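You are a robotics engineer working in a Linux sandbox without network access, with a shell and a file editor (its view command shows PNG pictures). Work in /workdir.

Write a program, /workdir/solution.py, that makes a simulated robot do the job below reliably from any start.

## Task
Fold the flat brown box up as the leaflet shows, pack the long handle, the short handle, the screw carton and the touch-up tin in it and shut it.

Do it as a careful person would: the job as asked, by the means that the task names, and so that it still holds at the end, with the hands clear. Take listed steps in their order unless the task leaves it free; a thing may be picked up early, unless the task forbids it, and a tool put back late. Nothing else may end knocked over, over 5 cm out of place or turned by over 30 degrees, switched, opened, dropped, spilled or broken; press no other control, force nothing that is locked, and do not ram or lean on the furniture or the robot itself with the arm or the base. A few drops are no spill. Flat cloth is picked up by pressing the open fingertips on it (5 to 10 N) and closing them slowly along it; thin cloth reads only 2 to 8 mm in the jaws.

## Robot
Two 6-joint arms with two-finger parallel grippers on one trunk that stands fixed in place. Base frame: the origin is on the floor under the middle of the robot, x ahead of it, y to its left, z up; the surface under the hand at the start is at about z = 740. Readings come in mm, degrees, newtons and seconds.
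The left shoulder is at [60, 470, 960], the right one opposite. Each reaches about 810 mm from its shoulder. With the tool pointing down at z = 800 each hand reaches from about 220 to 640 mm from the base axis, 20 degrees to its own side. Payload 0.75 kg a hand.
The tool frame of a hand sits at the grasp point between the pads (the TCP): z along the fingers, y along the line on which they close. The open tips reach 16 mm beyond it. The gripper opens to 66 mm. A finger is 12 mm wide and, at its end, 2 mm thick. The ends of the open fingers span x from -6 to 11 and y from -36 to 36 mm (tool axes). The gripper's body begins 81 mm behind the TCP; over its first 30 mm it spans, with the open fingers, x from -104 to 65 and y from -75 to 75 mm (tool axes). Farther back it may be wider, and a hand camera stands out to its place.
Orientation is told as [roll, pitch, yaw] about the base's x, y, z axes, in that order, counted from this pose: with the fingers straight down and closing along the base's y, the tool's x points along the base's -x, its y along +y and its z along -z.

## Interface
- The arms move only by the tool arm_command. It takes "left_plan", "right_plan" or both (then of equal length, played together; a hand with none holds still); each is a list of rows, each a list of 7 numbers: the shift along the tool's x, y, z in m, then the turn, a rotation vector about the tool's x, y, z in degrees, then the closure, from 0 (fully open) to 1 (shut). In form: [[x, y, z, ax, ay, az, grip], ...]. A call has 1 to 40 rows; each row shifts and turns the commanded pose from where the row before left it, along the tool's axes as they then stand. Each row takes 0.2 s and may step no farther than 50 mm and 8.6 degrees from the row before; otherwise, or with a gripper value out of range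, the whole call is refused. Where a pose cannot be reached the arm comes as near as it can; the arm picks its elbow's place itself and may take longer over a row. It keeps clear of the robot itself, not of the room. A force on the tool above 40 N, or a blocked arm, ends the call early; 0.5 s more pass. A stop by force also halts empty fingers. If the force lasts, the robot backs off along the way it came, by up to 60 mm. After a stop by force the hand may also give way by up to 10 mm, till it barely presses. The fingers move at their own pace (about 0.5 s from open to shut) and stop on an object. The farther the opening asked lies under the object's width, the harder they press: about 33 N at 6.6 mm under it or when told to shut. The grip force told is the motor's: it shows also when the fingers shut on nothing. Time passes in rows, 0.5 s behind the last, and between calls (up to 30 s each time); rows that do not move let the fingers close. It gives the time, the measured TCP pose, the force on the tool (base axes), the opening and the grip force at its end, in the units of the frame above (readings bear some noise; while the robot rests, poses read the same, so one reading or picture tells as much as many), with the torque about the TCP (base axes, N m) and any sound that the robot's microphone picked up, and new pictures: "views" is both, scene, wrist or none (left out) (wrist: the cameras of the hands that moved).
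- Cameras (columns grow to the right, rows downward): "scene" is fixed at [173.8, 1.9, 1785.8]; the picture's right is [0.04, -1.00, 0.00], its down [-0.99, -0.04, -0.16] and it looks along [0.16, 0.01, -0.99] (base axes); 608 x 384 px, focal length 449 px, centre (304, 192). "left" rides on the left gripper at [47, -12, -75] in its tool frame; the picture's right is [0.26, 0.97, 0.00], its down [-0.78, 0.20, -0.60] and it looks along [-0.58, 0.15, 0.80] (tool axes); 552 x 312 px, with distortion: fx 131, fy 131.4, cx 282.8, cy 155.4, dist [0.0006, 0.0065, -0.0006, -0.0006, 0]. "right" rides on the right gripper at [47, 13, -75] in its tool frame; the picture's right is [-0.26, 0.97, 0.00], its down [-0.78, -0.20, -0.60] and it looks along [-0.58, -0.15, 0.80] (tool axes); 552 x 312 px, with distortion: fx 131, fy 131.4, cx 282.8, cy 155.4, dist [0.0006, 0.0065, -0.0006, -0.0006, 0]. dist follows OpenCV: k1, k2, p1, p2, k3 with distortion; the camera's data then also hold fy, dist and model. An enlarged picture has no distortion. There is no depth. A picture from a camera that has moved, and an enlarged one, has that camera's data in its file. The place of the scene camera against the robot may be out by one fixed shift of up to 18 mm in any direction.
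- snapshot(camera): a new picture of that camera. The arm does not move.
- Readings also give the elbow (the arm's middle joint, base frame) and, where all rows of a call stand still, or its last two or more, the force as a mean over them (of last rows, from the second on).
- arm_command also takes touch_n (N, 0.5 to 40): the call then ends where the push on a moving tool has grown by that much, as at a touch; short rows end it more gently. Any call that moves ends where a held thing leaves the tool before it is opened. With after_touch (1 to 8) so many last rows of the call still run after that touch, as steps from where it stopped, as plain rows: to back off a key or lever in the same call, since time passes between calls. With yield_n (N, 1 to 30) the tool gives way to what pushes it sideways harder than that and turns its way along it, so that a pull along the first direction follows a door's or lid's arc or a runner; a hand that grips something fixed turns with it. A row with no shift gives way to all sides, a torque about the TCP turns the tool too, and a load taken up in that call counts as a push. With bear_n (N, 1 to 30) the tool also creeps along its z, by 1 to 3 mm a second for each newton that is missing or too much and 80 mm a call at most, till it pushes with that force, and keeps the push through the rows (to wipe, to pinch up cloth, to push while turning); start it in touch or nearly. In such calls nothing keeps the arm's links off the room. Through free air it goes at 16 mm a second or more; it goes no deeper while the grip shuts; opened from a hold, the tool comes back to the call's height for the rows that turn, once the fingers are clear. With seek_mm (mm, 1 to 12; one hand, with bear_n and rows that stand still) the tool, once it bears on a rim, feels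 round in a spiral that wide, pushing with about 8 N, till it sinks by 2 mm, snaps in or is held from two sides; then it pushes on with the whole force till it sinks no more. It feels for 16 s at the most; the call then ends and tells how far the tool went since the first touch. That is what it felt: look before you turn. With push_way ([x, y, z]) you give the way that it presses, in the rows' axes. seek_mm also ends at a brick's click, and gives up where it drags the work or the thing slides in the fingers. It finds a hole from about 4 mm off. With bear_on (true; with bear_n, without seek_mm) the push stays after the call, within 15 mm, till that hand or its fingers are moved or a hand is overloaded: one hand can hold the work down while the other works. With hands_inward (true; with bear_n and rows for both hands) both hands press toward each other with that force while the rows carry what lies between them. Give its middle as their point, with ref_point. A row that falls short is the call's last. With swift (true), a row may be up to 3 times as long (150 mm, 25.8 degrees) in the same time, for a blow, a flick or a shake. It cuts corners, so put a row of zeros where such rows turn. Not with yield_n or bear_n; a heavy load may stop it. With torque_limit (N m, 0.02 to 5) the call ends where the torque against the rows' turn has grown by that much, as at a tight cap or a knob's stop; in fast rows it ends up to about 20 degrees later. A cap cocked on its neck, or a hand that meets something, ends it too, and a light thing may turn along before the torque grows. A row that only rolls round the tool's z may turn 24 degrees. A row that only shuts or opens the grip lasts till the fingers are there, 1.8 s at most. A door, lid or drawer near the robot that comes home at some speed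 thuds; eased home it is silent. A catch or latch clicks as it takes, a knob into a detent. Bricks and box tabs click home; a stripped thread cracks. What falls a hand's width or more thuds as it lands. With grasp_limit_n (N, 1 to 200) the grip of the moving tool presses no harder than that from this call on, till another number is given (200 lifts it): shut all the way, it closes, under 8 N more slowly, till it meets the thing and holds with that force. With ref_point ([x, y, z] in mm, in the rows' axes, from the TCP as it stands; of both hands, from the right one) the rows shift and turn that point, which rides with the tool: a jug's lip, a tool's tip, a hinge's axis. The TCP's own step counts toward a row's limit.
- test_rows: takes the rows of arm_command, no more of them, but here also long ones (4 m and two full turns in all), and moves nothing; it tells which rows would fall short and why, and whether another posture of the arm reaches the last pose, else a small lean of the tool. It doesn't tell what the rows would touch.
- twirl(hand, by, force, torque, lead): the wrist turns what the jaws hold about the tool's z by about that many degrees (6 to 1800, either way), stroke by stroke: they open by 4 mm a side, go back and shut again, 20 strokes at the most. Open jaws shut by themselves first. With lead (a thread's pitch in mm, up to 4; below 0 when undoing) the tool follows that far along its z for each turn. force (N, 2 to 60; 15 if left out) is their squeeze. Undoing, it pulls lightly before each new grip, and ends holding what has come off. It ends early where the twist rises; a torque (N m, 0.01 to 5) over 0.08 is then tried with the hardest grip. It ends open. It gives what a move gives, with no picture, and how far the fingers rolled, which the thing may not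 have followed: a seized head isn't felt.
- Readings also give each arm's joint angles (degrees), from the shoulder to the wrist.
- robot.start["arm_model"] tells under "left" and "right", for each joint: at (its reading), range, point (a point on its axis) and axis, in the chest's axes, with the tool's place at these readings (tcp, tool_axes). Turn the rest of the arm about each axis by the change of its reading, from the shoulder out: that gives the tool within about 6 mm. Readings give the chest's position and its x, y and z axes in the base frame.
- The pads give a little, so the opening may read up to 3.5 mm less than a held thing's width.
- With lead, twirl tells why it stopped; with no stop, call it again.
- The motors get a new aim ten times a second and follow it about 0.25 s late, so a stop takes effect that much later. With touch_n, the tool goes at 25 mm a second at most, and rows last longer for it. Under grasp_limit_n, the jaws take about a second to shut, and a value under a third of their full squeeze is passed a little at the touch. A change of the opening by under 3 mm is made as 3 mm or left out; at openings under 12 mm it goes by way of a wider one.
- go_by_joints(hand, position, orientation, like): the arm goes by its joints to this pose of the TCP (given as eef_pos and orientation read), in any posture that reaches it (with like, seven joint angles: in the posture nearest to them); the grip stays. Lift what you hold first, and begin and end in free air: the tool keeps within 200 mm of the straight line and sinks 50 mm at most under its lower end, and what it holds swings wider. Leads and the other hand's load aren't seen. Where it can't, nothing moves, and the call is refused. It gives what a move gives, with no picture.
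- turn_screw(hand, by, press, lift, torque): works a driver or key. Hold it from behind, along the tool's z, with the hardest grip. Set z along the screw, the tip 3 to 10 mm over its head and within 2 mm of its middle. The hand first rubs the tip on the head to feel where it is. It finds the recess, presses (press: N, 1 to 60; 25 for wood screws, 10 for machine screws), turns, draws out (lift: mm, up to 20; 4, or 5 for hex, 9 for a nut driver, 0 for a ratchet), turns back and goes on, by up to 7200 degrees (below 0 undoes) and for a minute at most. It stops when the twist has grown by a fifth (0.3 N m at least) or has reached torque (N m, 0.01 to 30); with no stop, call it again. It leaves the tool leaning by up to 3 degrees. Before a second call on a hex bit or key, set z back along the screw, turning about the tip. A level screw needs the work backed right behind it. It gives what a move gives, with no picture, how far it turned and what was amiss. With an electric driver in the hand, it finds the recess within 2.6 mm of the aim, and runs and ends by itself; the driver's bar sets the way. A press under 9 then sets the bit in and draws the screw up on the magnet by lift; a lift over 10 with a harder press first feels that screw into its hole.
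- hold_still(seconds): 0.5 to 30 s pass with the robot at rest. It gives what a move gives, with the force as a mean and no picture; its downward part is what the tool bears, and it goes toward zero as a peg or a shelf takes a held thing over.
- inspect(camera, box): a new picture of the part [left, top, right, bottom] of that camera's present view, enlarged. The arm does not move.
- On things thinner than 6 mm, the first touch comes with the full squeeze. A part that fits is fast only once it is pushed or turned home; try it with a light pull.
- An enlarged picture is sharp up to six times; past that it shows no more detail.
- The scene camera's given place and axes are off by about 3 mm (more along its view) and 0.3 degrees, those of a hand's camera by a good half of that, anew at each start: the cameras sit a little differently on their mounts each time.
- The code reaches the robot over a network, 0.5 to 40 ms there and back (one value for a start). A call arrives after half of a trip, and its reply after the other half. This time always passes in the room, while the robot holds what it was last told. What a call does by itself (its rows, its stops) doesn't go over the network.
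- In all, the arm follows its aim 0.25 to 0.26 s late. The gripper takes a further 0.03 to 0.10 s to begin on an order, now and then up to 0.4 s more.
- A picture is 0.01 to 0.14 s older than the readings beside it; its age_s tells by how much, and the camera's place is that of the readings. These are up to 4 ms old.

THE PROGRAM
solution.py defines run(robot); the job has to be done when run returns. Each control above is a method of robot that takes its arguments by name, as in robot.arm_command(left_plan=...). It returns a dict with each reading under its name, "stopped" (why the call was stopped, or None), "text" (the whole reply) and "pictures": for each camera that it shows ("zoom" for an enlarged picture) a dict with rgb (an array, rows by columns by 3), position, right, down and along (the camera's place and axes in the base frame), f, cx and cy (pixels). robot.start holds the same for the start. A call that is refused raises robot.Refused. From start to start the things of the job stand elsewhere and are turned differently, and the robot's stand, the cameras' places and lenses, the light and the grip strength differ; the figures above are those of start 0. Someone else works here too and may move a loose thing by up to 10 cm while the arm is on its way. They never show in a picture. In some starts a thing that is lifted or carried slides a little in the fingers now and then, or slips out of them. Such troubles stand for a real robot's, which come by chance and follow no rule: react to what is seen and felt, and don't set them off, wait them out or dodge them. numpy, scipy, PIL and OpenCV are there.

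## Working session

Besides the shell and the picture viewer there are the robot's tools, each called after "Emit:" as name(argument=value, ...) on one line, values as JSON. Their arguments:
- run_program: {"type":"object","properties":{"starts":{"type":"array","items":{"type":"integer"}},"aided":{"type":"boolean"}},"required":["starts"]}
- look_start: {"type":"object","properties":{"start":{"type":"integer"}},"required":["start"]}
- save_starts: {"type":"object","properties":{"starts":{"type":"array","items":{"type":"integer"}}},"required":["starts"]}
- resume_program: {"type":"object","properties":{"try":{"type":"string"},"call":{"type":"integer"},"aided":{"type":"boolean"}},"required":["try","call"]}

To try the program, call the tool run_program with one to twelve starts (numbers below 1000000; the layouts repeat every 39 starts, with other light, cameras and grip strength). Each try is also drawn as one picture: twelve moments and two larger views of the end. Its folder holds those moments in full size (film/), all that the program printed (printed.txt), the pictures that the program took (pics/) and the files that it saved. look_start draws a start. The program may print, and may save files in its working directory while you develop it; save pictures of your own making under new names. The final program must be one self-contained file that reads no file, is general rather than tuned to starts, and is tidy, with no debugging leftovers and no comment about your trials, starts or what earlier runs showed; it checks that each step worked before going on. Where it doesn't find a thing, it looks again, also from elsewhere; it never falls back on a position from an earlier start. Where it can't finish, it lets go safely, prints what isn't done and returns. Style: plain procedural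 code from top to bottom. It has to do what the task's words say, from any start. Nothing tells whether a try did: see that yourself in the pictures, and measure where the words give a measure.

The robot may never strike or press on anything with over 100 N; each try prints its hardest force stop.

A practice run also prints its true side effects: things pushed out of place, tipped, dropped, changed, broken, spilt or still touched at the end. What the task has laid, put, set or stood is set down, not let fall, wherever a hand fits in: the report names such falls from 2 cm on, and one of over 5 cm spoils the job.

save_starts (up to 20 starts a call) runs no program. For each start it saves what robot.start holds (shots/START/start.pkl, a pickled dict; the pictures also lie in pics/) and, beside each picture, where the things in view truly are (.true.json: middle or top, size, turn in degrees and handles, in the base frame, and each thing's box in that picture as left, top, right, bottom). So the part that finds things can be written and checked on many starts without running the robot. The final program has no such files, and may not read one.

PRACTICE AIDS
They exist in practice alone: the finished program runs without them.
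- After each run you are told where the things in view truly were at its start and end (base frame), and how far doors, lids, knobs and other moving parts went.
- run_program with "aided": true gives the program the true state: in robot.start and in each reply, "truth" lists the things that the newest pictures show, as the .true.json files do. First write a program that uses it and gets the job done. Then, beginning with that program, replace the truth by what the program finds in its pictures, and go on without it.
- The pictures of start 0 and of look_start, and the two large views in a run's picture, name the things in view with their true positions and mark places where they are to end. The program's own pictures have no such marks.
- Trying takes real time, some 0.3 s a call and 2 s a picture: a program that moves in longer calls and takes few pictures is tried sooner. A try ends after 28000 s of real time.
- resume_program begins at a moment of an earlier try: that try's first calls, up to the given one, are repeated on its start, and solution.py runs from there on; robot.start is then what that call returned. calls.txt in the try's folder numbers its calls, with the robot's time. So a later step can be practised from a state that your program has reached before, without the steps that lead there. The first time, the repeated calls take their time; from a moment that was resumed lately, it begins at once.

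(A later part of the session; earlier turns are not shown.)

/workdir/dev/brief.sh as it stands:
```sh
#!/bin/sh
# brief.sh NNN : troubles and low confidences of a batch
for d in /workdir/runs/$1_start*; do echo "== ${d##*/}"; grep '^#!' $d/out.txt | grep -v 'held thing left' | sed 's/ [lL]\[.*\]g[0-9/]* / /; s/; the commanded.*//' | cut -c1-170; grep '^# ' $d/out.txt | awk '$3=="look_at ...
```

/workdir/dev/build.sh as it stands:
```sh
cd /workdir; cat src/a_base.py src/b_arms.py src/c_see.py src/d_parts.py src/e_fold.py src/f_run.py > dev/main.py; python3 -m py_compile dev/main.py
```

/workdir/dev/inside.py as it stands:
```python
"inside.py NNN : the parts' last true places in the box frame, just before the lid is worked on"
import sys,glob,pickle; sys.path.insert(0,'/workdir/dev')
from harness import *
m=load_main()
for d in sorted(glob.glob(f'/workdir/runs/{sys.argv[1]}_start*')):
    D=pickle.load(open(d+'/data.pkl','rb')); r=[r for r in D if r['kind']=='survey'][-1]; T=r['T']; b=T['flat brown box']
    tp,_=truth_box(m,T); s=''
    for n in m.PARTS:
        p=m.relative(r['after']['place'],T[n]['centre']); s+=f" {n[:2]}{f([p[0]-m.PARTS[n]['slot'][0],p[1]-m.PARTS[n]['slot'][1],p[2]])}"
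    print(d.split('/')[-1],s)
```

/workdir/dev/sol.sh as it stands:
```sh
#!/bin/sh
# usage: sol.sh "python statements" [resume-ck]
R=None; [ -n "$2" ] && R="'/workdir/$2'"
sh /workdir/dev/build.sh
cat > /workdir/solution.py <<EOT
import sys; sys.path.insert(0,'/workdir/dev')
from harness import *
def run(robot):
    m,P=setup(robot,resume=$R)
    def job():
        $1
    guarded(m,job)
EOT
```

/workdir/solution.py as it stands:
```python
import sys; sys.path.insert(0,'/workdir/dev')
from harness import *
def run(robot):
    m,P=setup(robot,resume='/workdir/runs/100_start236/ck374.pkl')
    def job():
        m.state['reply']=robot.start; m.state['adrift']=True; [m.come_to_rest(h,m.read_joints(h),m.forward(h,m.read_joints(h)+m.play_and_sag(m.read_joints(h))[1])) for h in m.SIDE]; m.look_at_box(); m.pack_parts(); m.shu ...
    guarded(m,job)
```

```bash
cd /workdir && cut -c1-190 runs/101_start236/out.txt | head -40; sh dev/sol.sh "m.run(P)"
```

```text
375 stand_back  L[-14 331 240]e[0 0 2]F[9 -3 0]g66 R[7 -171 229]e[-0 2 -8]F[8 3 1]g66 fS=90 F=89 ffe=90 fbe=95 T=91 nS=92 I=88 nfe=90 nbe=97 P=67 nW=96 fW=98
376 swing  l[-14 332 237]e[-0 1 -0]F[2 0 3]g66 r[8 -172 229]e[0 1 -8]F[8 4 0]g66 
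377 swing  l[-14 332 236]e[0 1 -2]F[-1 -0 2]g66 r[7 -173 231]e[-0 -1 -7]F[2 1 1]g66 
378 stand_back  L[-14 332 236]e[0 1 -2]F[1 1 -1]g66 R[7 -173 231]e[-0 -0 -7]F[2 2 -3]g66 
# 381 look_at_box 2s [399.2 -59.0 -3.6] err[-2.6 1.9 -0.3] nS92/92 fS90/91 F89/90 T91/82 I88/98 P67/71 nfe90/90 ffe90/90 nbe97/89 fbe95/89 nW96/97 fW98/100 sure 0.97
382 survey  l[-23 332 236]e[0 1 -1]F[2 -0 -0]g66 R[-1 3 185]e[-1 0 -1]F[-9 -12 -2]g66 
384 survey  l[-23 332 237]e[1 1 -1]F[2 0 -1]g66 R[23 -363 264]e[-0 0 -3]F[8 2 1]g66 
387 survey  l[-23 332 237]e[1 1 -1]F[1 -1 -1]g66 R[34 -205 266]e[-0 1 -2]F[-7 -3 -2]g66 
# 388 survey 2s touch[578 -245]err[1 7 0]z751 edge175
391 pick_up  l[-23 331 237]e[0 1 -1]F[1 0 -0]g66 R[186 -171 95]e[-0 2 -1]F[-12 -6 0]g66 
# 392 look_at_part 0s touch[578 -246]err[2 6 0]z751
393 pick_up  l[-23 331 237]e[0 1 -1]F[1 0 -0]g66 R[184 -172 17]e[-2 1 -1]F[-0 0 3]g57 
394 pick_up  l[-23 331 237]e[0 1 -1]F[2 -0 -1]g66 R[183 -173 16]e[-3 0 -3]F[-1 2 2]g33/12 
395 pick_up  l[-23 331 237]e[0 0 -1]F[1 0 0]g66 R[186 -172 58]e[-1 1 -3]F[-0 0 -6]g33/13 
396 lower_into_box  l[-23 331 237]e[0 0 -0]F[-0 -0 -0]g66 R[51 -171 95]e[-1 1 -3]F[-0 1 -4]g33/12 
397 lower_into_box  l[-23 331 237]e[0 0 -0]F[1 0 -1]g66 R[50 -39 68]e[-2 0 -2]F[1 -0 3]g33/12 
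# 399 glance_at_box 0s [0.0 0.0 0.0] err[0.0 1.9 0.3] sure 0.98
400 lower_into_box  l[-23 331 238]e[0 0 -0]F[1 -0 -1]g66 R[50 -19 20]e[-2 -1 -2]F[-1 -3 4]g33/12 
# 402 glance_at_box 1s [0.0 0.0 0.0] err[0.0 1.9 0.3] sure 0.99
403 release  l[-23 331 238]e[1 0 -0]F[0 -0 0]g66 R[51 -17 108]e[-1 1 -2]F[0 -0 -5]g45 
404 stand_back  L[-21 331 236]e[-0 1 -1]F[-7 2 -2]g66 R[12 -173 235]e[1 -0 -3]F[8 3 -1]g66 
# 407 look_at_box 2s [399.2 -59.0 -3.6] err[-2.6 1.9 -0.3] T91/82 I88/98 sure 0.96
408 survey  l[-20 331 237]e[1 1 -1]F[-5 1 -0]g66 R[-1 4 186]e[-1 1 -0]F[-9 -12 -3]g66 
410 survey  l[-19 331 237]e[2 0 -0]F[-4 2 -1]g66 R[23 -364 265]e[-1 0 -2]F[8 1 0]g66 
413 survey  l[-19 331 238]e[2 0 -0]F[-4 0 -1]g66 R[34 -203 266]e[0 3 -1]F[-7 -3 -1]g66 
# 414 survey 2s  edge173
415 crease_lid  l[-19 331 237]e[2 0 -0]F[-2 1 -0]g66 R[2 -88 36]e[-1 -0 -2]F[-0 1 7]g9/15 
416 crease_lid  L[-94 234 37]e[-0 0 -0]F[2 -1 4]g42 r[2 -88 36]e[-1 -0 -2]F[1 0 6]g9/14 
417 crease_lid  L[-95 235 35]e[-2 1 -2]F[1 -0 1]g2/32 R[2 -88 36]e[-1 -0 -2]F[0 0 14]g9/14 
418 crease_lid  L[-94 107 151]e[-1 0 -6]F[-8 18 -5]g3/17 r[2 -88 36]e[-1 0 -2]F[-0 -1 13]g9/15 L=2 nW=92
419 crease_lid  L[-94 107 151]e[-1 0 -6]F[-7 16 -6]g3/17 r[2 -88 36]e[-1 -0 -2]F[0 -0 13]g9/15 
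420 crease_lid  L[-94 165 156]e[-0 -1 0]F[-2 1 -5]g30 r[1 -87 36]e[-2 1 -2]F[-1 0 12]g9/15 L=-1
421 crease_lid  l[-93 165 158]e[0 -2 2]F[0 1 -4]g30 R[2 -87 96]e[-1 1 -2]F[-0 0 -6]g44 
422 stand_back  L[-20 329 237]e[1 -1 -1]F[9 -3 0]g66 R[11 -173 235]e[-0 -0 -2]F[8 3 -1]g66 
# 425 look_at_box 2s [399.5 -57.8 -4.0] err[-2.1 6.2 -0.4] T90/82 I89/98 B0/24 L-1/0 sure 0.96
426 raise_lid  l[-24 329 237]e[-0 -0 -1]F[5 -3 -1]g66 R[2 -88 34]e[-1 0 -4]F[-1 -0 6]g9/13 I=90
427 raise_lid  L[3 297 60]e[-0 0 -2]F[-6 2 4]g0 r[2 -88 34]e[-1 0 -4]F[-0 0 6]g9/14 
428 raise_lid  L[4 88 153]e[1 1 -2]F[-5 7 2]g0 R[2 -88 34]e[-1 0 -4]F[4 1 14]g9/13 B=91 L=9
429 raise_lid  l[4 88 153]e[1 0 -2]F[-4 6 3]g0 R[3 -107 24]e[0 -0 -1]F[-5 -4 4]g2 T=89
430 raise_lid  L[6 32 104]e[3 1 1]F[-5 7 4]g0 r[4 -106 24]e[1 0 -1]F[-3 -2 4]g0 L=58
```

Emit:
run_program(starts=[239,248,281,294], aided=true)

```text
start 239: the program ran to its end; ended at 1110 s after 472 calls; force stops 0; side effects: none; picture: runs/102_start239/film.png
truly, at the start (base frame, mm): flat brown box middle [387.0, 150.0, 741.0], turned -11.0 degrees; long handle middle [363.0, -80.0, 748.0], turned 174.0 degrees; flat brown box inside top [388.0, 152.0, 743.0], turned -11.0 degrees; short handle middle [400.0, -178.0, 748.0], turned -88.0 degrees; screw carton middle [573.0, -2.0, 750.0], turned -25.0 degrees; touch-up tin middle [546.0, -143.0, 751.0], turned 180.0 degrees; flat brown box front wall middle [366.0, 37.0, 741.0], turned to -0.0 degrees (shut 90.0, open 0.0); flat brown box left side middle [264.0, 174.0, 741.0], turned to 0.0 degrees (shut 90.0, open 0.0); flat brown box wall top middle [361.0, 10.0, 741.0], turned to -0.0 degrees (shut 90.0, open 0.0); flat brown box left front ear middle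 [242.0, 58.0, 741.0], turned to -0.0 degrees (shut 90.0, open 0.0); flat brown box inner wall middle [356.0, -17.0, 741.0], turned to 0.0 degrees (shut 90.0, open 0.0); flat brown box back wall middle [409.0, 264.0, 741.0], turned to -0.0 degrees (shut 90.0, open 0.0); flat brown box right side middle [511.0, 127.0, 741.0], turned to 0.0 degrees (shut 90.0, open 0.0); flat brown box right front ear middle [489.0, 12.0, 741.0], turned to -0.0 degrees (shut 90.0, open 0.0); flat brown box left back ear middle [285.0, 287.0, 741.0], turned to 0.0 degrees (shut 90.0, open 0.0); flat brown box right back ear middle [532.0, 241.0, 741.0], turned to 0.0 degrees (shut 90.0, open 0.0)
truly, at the end (base frame, mm): flat brown box middle [398.0, -64.0, 741.0], turned -5.0 degrees; flat brown box inside top [398.0, -62.0, 743.0], turned -5.0 degrees; flat brown box wall top middle [390.0, -152.0, 790.0], turned to 86.2 degrees (shut 90.0, open 0.0); flat brown box lid flap middle [391.0, -144.0, 770.0], turned to 87.9 degrees (shut 90.0, open 0.0); flat brown box front wall middle [390.0, -156.0, 766.0], turned to 89.4 degrees (shut 90.0, open 0.0); flat brown box inner wall middle [390.0, -148.0, 766.0], turned to 92.9 degrees (shut 90.0, open 0.0); flat brown box lid middle [398.0, -57.0, 790.0], turned to 91.8 degrees (shut 90.0, open 0.0); flat brown box right lid wing middle [492.0, -69.0, 771.0], turned to 98.1 degrees (shut 90.0, open 0.0); flat brown box right side middle [499.0, -73.0, 766.0], turned to 89.6 degrees (shut 90.0, open 0.0); flat brown box left lid wing middle [302.0, -52.0, 771.0], turned to 93.0 degrees (shut 90.0, open 0.0); flat brown box left side middle [297.0, -55.0, 766.0], turned to 91.5 degrees (shut 90.0, open 0.0); flat brown box back wall middle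 [406.0, 28.0, 766.0], turned to 87.9 degrees (shut 90.0, open 0.0); flat brown box left back ear middle [331.0, 27.0, 765.0], turned to 95.9 degrees (shut 90.0, open 0.0); flat brown box right back ear middle [479.0, 15.0, 766.0], turned to 94.4 degrees (shut 90.0, open 0.0); packed carton middle [815.0, -302.0, 890.0], turned -95.0 degrees
truly, parts that move: flat brown box front wall turns from 90 (shut) to 0 (open) degrees: -0 at the start, -0 to 90.6 on the way, 89.4 at the end; flat brown box left side turns from 90 (shut) to 0 (open) degrees: 0 at the start, 0 to 148.7 on the way, 91.5 at the end; flat brown box wall top turns from 90 (shut) to 0 (open) degrees: -0 at the start, -0 to 97.1 on the way, 86.2 at the end; flat brown box left front ear turns from 90 (shut) to 0 (open) degrees: -0 at the start, -28.2 to 159.9 on the way, 89.6 at the end; flat brown box inner wall turns from 90 (shut) to 0 (open) degrees: 0 at the start, 0 to 109.9 on the way, 92.9 at the end; flat brown box back wall turns from 90 (shut) to 0 (open) degrees: -0 at the start, -5.6 to 90.7 on the way, 87.9 at the end; flat brown box right side turns from 90 (shut) to 0 (open) degrees: 0 at the start, 0 to 146.3 on the way, 89.6 at the end; flat brown box right front ear turns from 90 (shut) to 0 (open) degrees: -0 at the start, -22.1 to 148.4 on the way, 89.6 at the end

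start 248: the program ran to its end; ended at 1072 s after 452 calls; force stops 0; side effects: none; picture: runs/102_start248/film.png
truly, at the start (base frame, mm): flat brown box middle [427.0, 132.0, 741.0], turned 13.0 degrees; long handle middle [391.0, -121.0, 748.0], turned -158.0 degrees; flat brown box inside top [427.0, 134.0, 743.0], turned 13.0 degrees; short handle middle [552.0, -302.0, 748.0], turned 86.0 degrees; screw carton middle [518.0, -125.0, 750.0], turned 33.0 degrees; touch-up tin middle [609.0, -47.0, 751.0], turned -70.0 degrees; flat brown box inner wall middle [467.0, -33.0, 741.0], turned to -0.0 degrees (shut 90.0, open 0.0); flat brown box left front ear middle [332.0, -11.0, 741.0], turned to -0.0 degrees (shut 90.0, open 0.0); flat brown box wall top middle [461.0, -7.0, 741.0], turned to -0.0 degrees (shut 90.0, open 0.0); flat brown box left side middle [305.0, 103.0, 741.0], turned to 0.0 degrees (shut 90.0, open 0.0); flat brown box front wall middle [454.0, 20.0, 741.0], turned to -0.0 degrees (shut 90.0, open 0.0); flat brown box left back ear middle [279.0, 215.0, 741.0], turned to 0.0 degrees (shut 90.0, open 0.0); flat brown box back wall middle [401.0, 245.0, 741.0], turned to -0.0 degrees (shut 90.0, open 0.0); flat brown box right front ear middle [577.0, 47.0, 741.0], turned to -0.0 degrees (shut 90.0, open 0.0); flat brown box right side middle [550.0, 162.0, 741.0], turned to 0.0 degrees (shut 90.0, open 0.0); flat brown box left lid wing middle [262.0, 329.0, 741.0], turned to 0.0 degrees (shut 90.0, open 0.0)
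truly, at the end (base frame, mm): flat brown box middle [413.0, -65.0, 741.0], turned -1.0 degrees; flat brown box inside top [413.0, -63.0, 743.0], turned -1.0 degrees; flat brown box wall top middle [411.0, -154.0, 790.0], turned to 85.4 degrees (shut 90.0, open 0.0); flat brown box front wall middle [411.0, -157.0, 766.0], turned to 89.4 degrees (shut 90.0, open 0.0); flat brown box lid flap middle [411.0, -146.0, 769.0], turned to 87.4 degrees (shut 90.0, open 0.0); flat brown box inner wall middle [411.0, -150.0, 766.0], turned to 93.7 degrees (shut 90.0, open 0.0); flat brown box right front ear middle [483.0, -155.0, 766.0], turned to 89.6 degrees (shut 90.0, open 0.0); flat brown box lid middle [413.0, -59.0, 789.0], turned to 92.3 degrees (shut 90.0, open 0.0); flat brown box right lid wing middle [508.0, -64.0, 770.0], turned to 97.9 degrees (shut 90.0, open 0.0); flat brown box left lid wing middle [317.0, -59.0, 770.0], turned to 92.9 degrees (shut 90.0, open 0.0); flat brown box right side middle [515.0, -67.0, 766.0], turned to 89.6 degrees (shut 90.0, open 0.0); flat brown box left side middle [312.0, -63.0, 766.0], turned to 91.5 degrees (shut 90.0, open 0.0); flat brown box back wall middle [415.0, 27.0, 766.0], turned to 88.0 degrees (shut 90.0, open 0.0); flat brown box left back ear middle [341.0, 22.0, 765.0], turned to 96.1 degrees (shut 90.0, open 0.0); flat brown box right back ear middle [490.0, 19.0, 766.0], turned to 94.4 degrees (shut 90.0, open 0.0); leaflet middle [778.0, 153.0, 873.0], turned -85.0 degrees
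truly, parts that move: flat brown box inner wall turns from 90 (shut) to 0 (open) degrees: -0 at the start, -0 to 109.9 on the way, 93.7 at the end; flat brown box left front ear turns from 90 (shut) to 0 (open) degrees: -0 at the start, -28 to 156.4 on the way, 89.6 at the end; flat brown box wall top turns from 90 (shut) to 0 (open) degrees: -0 at the start, -0 to 97.7 on the way, 85.4 at the end; flat brown box left side turns from 90 (shut) to 0 (open) degrees: 0 at the start, 0 to 148.6 on the way, 91.5 at the end; flat brown box front wall turns from 90 (shut) to 0 (open) degrees: -0 at the start, -0 to 90.6 on the way, 89.4 at the end; flat brown box left back ear turns from 90 (shut) to 0 (open) degrees: 0 at the start, -28.1 to 172 on the way, 96.1 at the end; flat brown box back wall turns from 90 (shut) to 0 (open) degrees: -0 at the start, -8.1 to 90.7 on the way, 88 at the end; flat brown box right front ear turns from 90 (shut) to 0 (open) degrees: -0 at the start, -21.2 to 149.4 on the way, 89.6 at the end

start 281: the program ran to its end; ended at 1044 s after 441 calls; force stops 0; side effects: none; picture: runs/102_start281/film.png
truly, at the start (base frame, mm): flat brown box middle [405.0, 210.0, 741.0], turned 26.0 degrees; long handle middle [368.0, -108.0, 748.0], turned -139.0 degrees; flat brown box inside top [404.0, 212.0, 743.0], turned 26.0 degrees; short handle middle [391.0, -306.0, 748.0], turned -168.0 degrees; screw carton middle [545.0, -50.0, 750.0], turned 141.0 degrees; touch-up tin middle [659.0, -137.0, 751.0], turned -151.0 degrees; flat brown box left side middle [292.0, 155.0, 741.0], turned to 0.0 degrees (shut 90.0, open 0.0); flat brown box left back ear middle [241.0, 259.0, 741.0], turned to 0.0 degrees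 (shut 90.0, open 0.0); flat brown box left front ear middle [343.0, 50.0, 741.0], turned to -0.0 degrees (shut 90.0, open 0.0); flat brown box back wall middle [354.0, 314.0, 741.0], turned to -0.0 degrees (shut 90.0, open 0.0); flat brown box front wall middle [455.0, 106.0, 741.0], turned to -0.0 degrees (shut 90.0, open 0.0); flat brown box wall top middle [467.0, 81.0, 741.0], turned to -0.0 degrees (shut 90.0, open 0.0); flat brown box inner wall middle [479.0, 57.0, 741.0], turned to -0.0 degrees (shut 90.0, open 0.0); flat brown box left lid wing middle [200.0, 366.0, 741.0], turned to 0.0 degrees (shut 90.0, open 0.0); flat brown box right side middle [518.0, 265.0, 741.0], turned to 0.0 degrees (shut 90.0, open 0.0); flat brown box lid middle [306.0, 414.0, 741.0], turned to -0.0 degrees (shut 90.0, open 0.0)
truly, at the end (base frame, mm): flat brown box middle [397.0, -49.0, 741.0], turned -2.0 degrees; long handle middle [397.0, 6.0, 751.0], turned 177.0 degrees; flat brown box inside top [397.0, -48.0, 743.0], turned -2.0 degrees; flat brown box wall top middle [394.0, -138.0, 790.0], turned to 84.1 degrees (shut 90.0, open 0.0); flat brown box front wall middle [393.0, -141.0, 766.0], turned to 89.4 degrees (shut 90.0, open 0.0); flat brown box lid flap middle [394.0, -130.0, 769.0], turned to 87.6 degrees (shut 90.0, open 0.0); flat brown box inner wall middle [394.0, -134.0, 767.0], turned to 95.0 degrees (shut 90.0, open 0.0); flat brown box lid middle [398.0, -43.0, 789.0], turned to 92.2 degrees (shut 90.0, open 0.0); flat brown box right lid wing middle [492.0, -50.0, 771.0], turned to 98.0 degrees (shut 90.0, open 0.0); flat brown box right side middle [499.0, -54.0, 766.0], turned to 89.6 degrees (shut 90.0, open 0.0); flat brown box left lid wing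 middle [302.0, -42.0, 771.0], turned to 93.2 degrees (shut 90.0, open 0.0); flat brown box left side middle [297.0, -45.0, 766.0], turned to 91.5 degrees (shut 90.0, open 0.0); flat brown box back wall middle [401.0, 43.0, 766.0], turned to 88.0 degrees (shut 90.0, open 0.0); flat brown box left back ear middle [327.0, 39.0, 765.0], turned to 96.1 degrees (shut 90.0, open 0.0); flat brown box right back ear middle [476.0, 34.0, 766.0], turned to 93.8 degrees (shut 90.0, open 0.0); leaflet middle [731.0, 267.0, 873.0], turned -76.0 degrees
truly, parts that move: flat brown box left side turns from 90 (shut) to 0 (open) degrees: 0 at the start, 0 to 147.8 on the way, 91.5 at the end; flat brown box left back ear turns from 90 (shut) to 0 (open) degrees: 0 at the start, -26.6 to 172 on the way, 96.1 at the end; flat brown box left front ear turns from 90 (shut) to 0 (open) degrees: -0 at the start, -26.3 to 158.4 on the way, 89.6 at the end; flat brown box back wall turns from 90 (shut) to 0 (open) degrees: -0 at the start, -0 to 90.7 on the way, 88 at the end; flat brown box front wall turns from 90 (shut) to 0 (open) degrees: -0 at the start, -0 to 90.6 on the way, 89.4 at the end; flat brown box wall top turns from 90 (shut) to 0 (open) degrees: -0 at the start, -0 to 89.2 on the way, 84.1 at the end; flat brown box inner wall turns from 90 (shut) to 0 (open) degrees: -0 at the start, -0 to 111.4 on the way, 95 at the end; flat brown box left lid wing turns from 90 (shut) to 0 (open) degrees: 0 at the start, 0 to 172 on the way, 93.2 at the end

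start 294: the program ran to its end; ended at 1091 s after 455 calls; force stops 0; side effects: none; picture: runs/102_start294/film.png
truly, at the start (base frame, mm): flat brown box middle [433.0, 96.0, 741.0], turned -2.0 degrees; long handle middle [468.0, -127.0, 748.0], turned 0.0 degrees; flat brown box inside top [433.0, 98.0, 743.0], turned -2.0 degrees; short handle middle [387.0, -237.0, 748.0], turned 69.0 degrees; screw carton middle [608.0, -85.0, 750.0], turned -164.0 degrees; touch-up tin middle [466.0, -256.0, 751.0], turned -13.0 degrees; flat brown box back wall middle [438.0, 211.0, 741.0], turned to -0.0 degrees (shut 90.0, open 0.0); flat brown box left side middle [308.0, 101.0, 741.0], turned to 0.0 degrees (shut 90.0, open 0.0); flat brown box left back ear middle [312.0, 216.0, 741.0], turned to 0.0 degrees (shut 90.0, open 0.0); flat brown box front wall middle [429.0, -20.0, 741.0], turned to -0.0 degrees (shut 90.0, open 0.0); flat brown box right side middle [559.0, 91.0, 741.0], turned to 0.0 degrees (shut 90.0, open 0.0); flat brown box right back ear middle [563.0, 206.0, 741.0], turned to 0.0 degrees (shut 90.0, open 0.0); flat brown box lid middle [442.0, 322.0, 741.0], turned to 0.0 degrees (shut 90.0, open 0.0); flat brown box left front ear middle [303.0, -17.0, 741.0], turned to -0.0 degrees (shut 90.0, open 0.0); flat brown box wall top middle [428.0, -47.0, 741.0], turned to -0.0 degrees (shut 90.0, open 0.0); flat brown box left lid wing middle [326.0, 330.0, 741.0], turned to 0.0 degrees (shut 90.0, open 0.0)
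truly, at the end (base frame, mm): flat brown box middle [413.0, -59.0, 741.0], turned -1.0 degrees; flat brown box inside top [413.0, -57.0, 743.0], turned -1.0 degrees; flat brown box wall top middle [411.0, -147.0, 790.0], turned to 84.2 degrees (shut 90.0, open 0.0); flat brown box front wall middle [411.0, -151.0, 766.0], turned to 89.4 degrees (shut 90.0, open 0.0); flat brown box inner wall middle [411.0, -143.0, 767.0], turned to 94.9 degrees (shut 90.0, open 0.0); flat brown box lid flap middle [411.0, -140.0, 763.0], turned to 87.3 degrees (shut 90.0, open 0.0); flat brown box right front ear middle [484.0, -149.0, 766.0], turned to 89.6 degrees (shut 90.0, open 0.0); flat brown box lid middle [413.0, -53.0, 786.0], turned to 92.8 degrees (shut 90.0, open 0.0); flat brown box right lid wing middle [508.0, -58.0, 768.0], turned to 98.0 degrees (shut 90.0, open 0.0); flat brown box left lid wing middle [318.0, -53.0, 768.0], turned to 93.6 degrees (shut 90.0, open 0.0); flat brown box right side middle [515.0, -61.0, 766.0], turned to 89.6 degrees (shut 90.0, open 0.0); flat brown box left side middle [312.0, -56.0, 766.0], turned to 91.4 degrees (shut 90.0, open 0.0); flat brown box back wall middle [416.0, 33.0, 766.0], turned to 89.3 degrees (shut 90.0, open 0.0); flat brown box left back ear middle [341.0, 28.0, 765.0], turned to 96.9 degrees (shut 90.0, open 0.0); flat brown box right back ear middle [490.0, 26.0, 766.0], turned to 94.3 degrees (shut 90.0, open 0.0); leaflet middle [805.0, 102.0, 873.0], turned -94.0 degrees
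truly, parts that move: flat brown box back wall turns from 90 (shut) to 0 (open) degrees: -0 at the start, -7.7 to 90.8 on the way, 89.3 at the end; flat brown box left side turns from 90 (shut) to 0 (open) degrees: 0 at the start, 0 to 149.8 on the way, 91.4 at the end; flat brown box left back ear turns from 90 (shut) to 0 (open) degrees: 0 at the start, -31.8 to 172 on the way, 96.9 at the end; flat brown box front wall turns from 90 (shut) to 0 (open) degrees: -0 at the start, -0 to 90.6 on the way, 89.4 at the end; flat brown box right side turns from 90 (shut) to 0 (open) degrees: 0 at the start, 0 to 145.6 on the way, 89.6 at the end; flat brown box right back ear turns from 90 (shut) to 0 (open) degrees: 0 at the start, -20.6 to 172 on the way, 94.3 at the end; flat brown box lid turns from 90 (shut) to 0 (open) degrees: 0 at the start, -2.1 to 92.8 on the way, 92.8 at the end; flat brown box left front ear turns from 90 (shut) to 0 (open) degrees: -0 at the start, -31.4 to 157 on the way, 89.6 at the end
```

```bash
cd /workdir && cp dev/main.py fallback_102.py && sh dev/brief.sh 102 | cut -c1-200; python3 dev/inside.py 102; cat solution.py | tail -3
```

```text
== 102_start239
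#! Moving the touch-up tin: the jaws did not close on the touch-up tin
#! The box is folded, packed and shut.

== 102_start248
#! The box is folded, packed and shut.

== 102_start281
#! The box is folded, packed and shut.
250:0.83 
== 102_start294
#! The box is folded, packed and shut.

102_start239  lo[0 -10 11] sh[-4 -10 11] sc[-6 -4 13] to[-5 -12 14]
102_start248  lo[1 -5 11] sh[-0 -7 11] sc[1 -1 13] to[-0 -7 14]
102_start281  lo[-0 1 11] sh[-4 0 11] sc[-0 4 13] to[-2 1 14]
102_start294  lo[7 -2 11] sh[-1 -1 11] sc[1 1 13] to[2 -4 14]
    def job():
        m.run(P)
    guarded(m,job)
```

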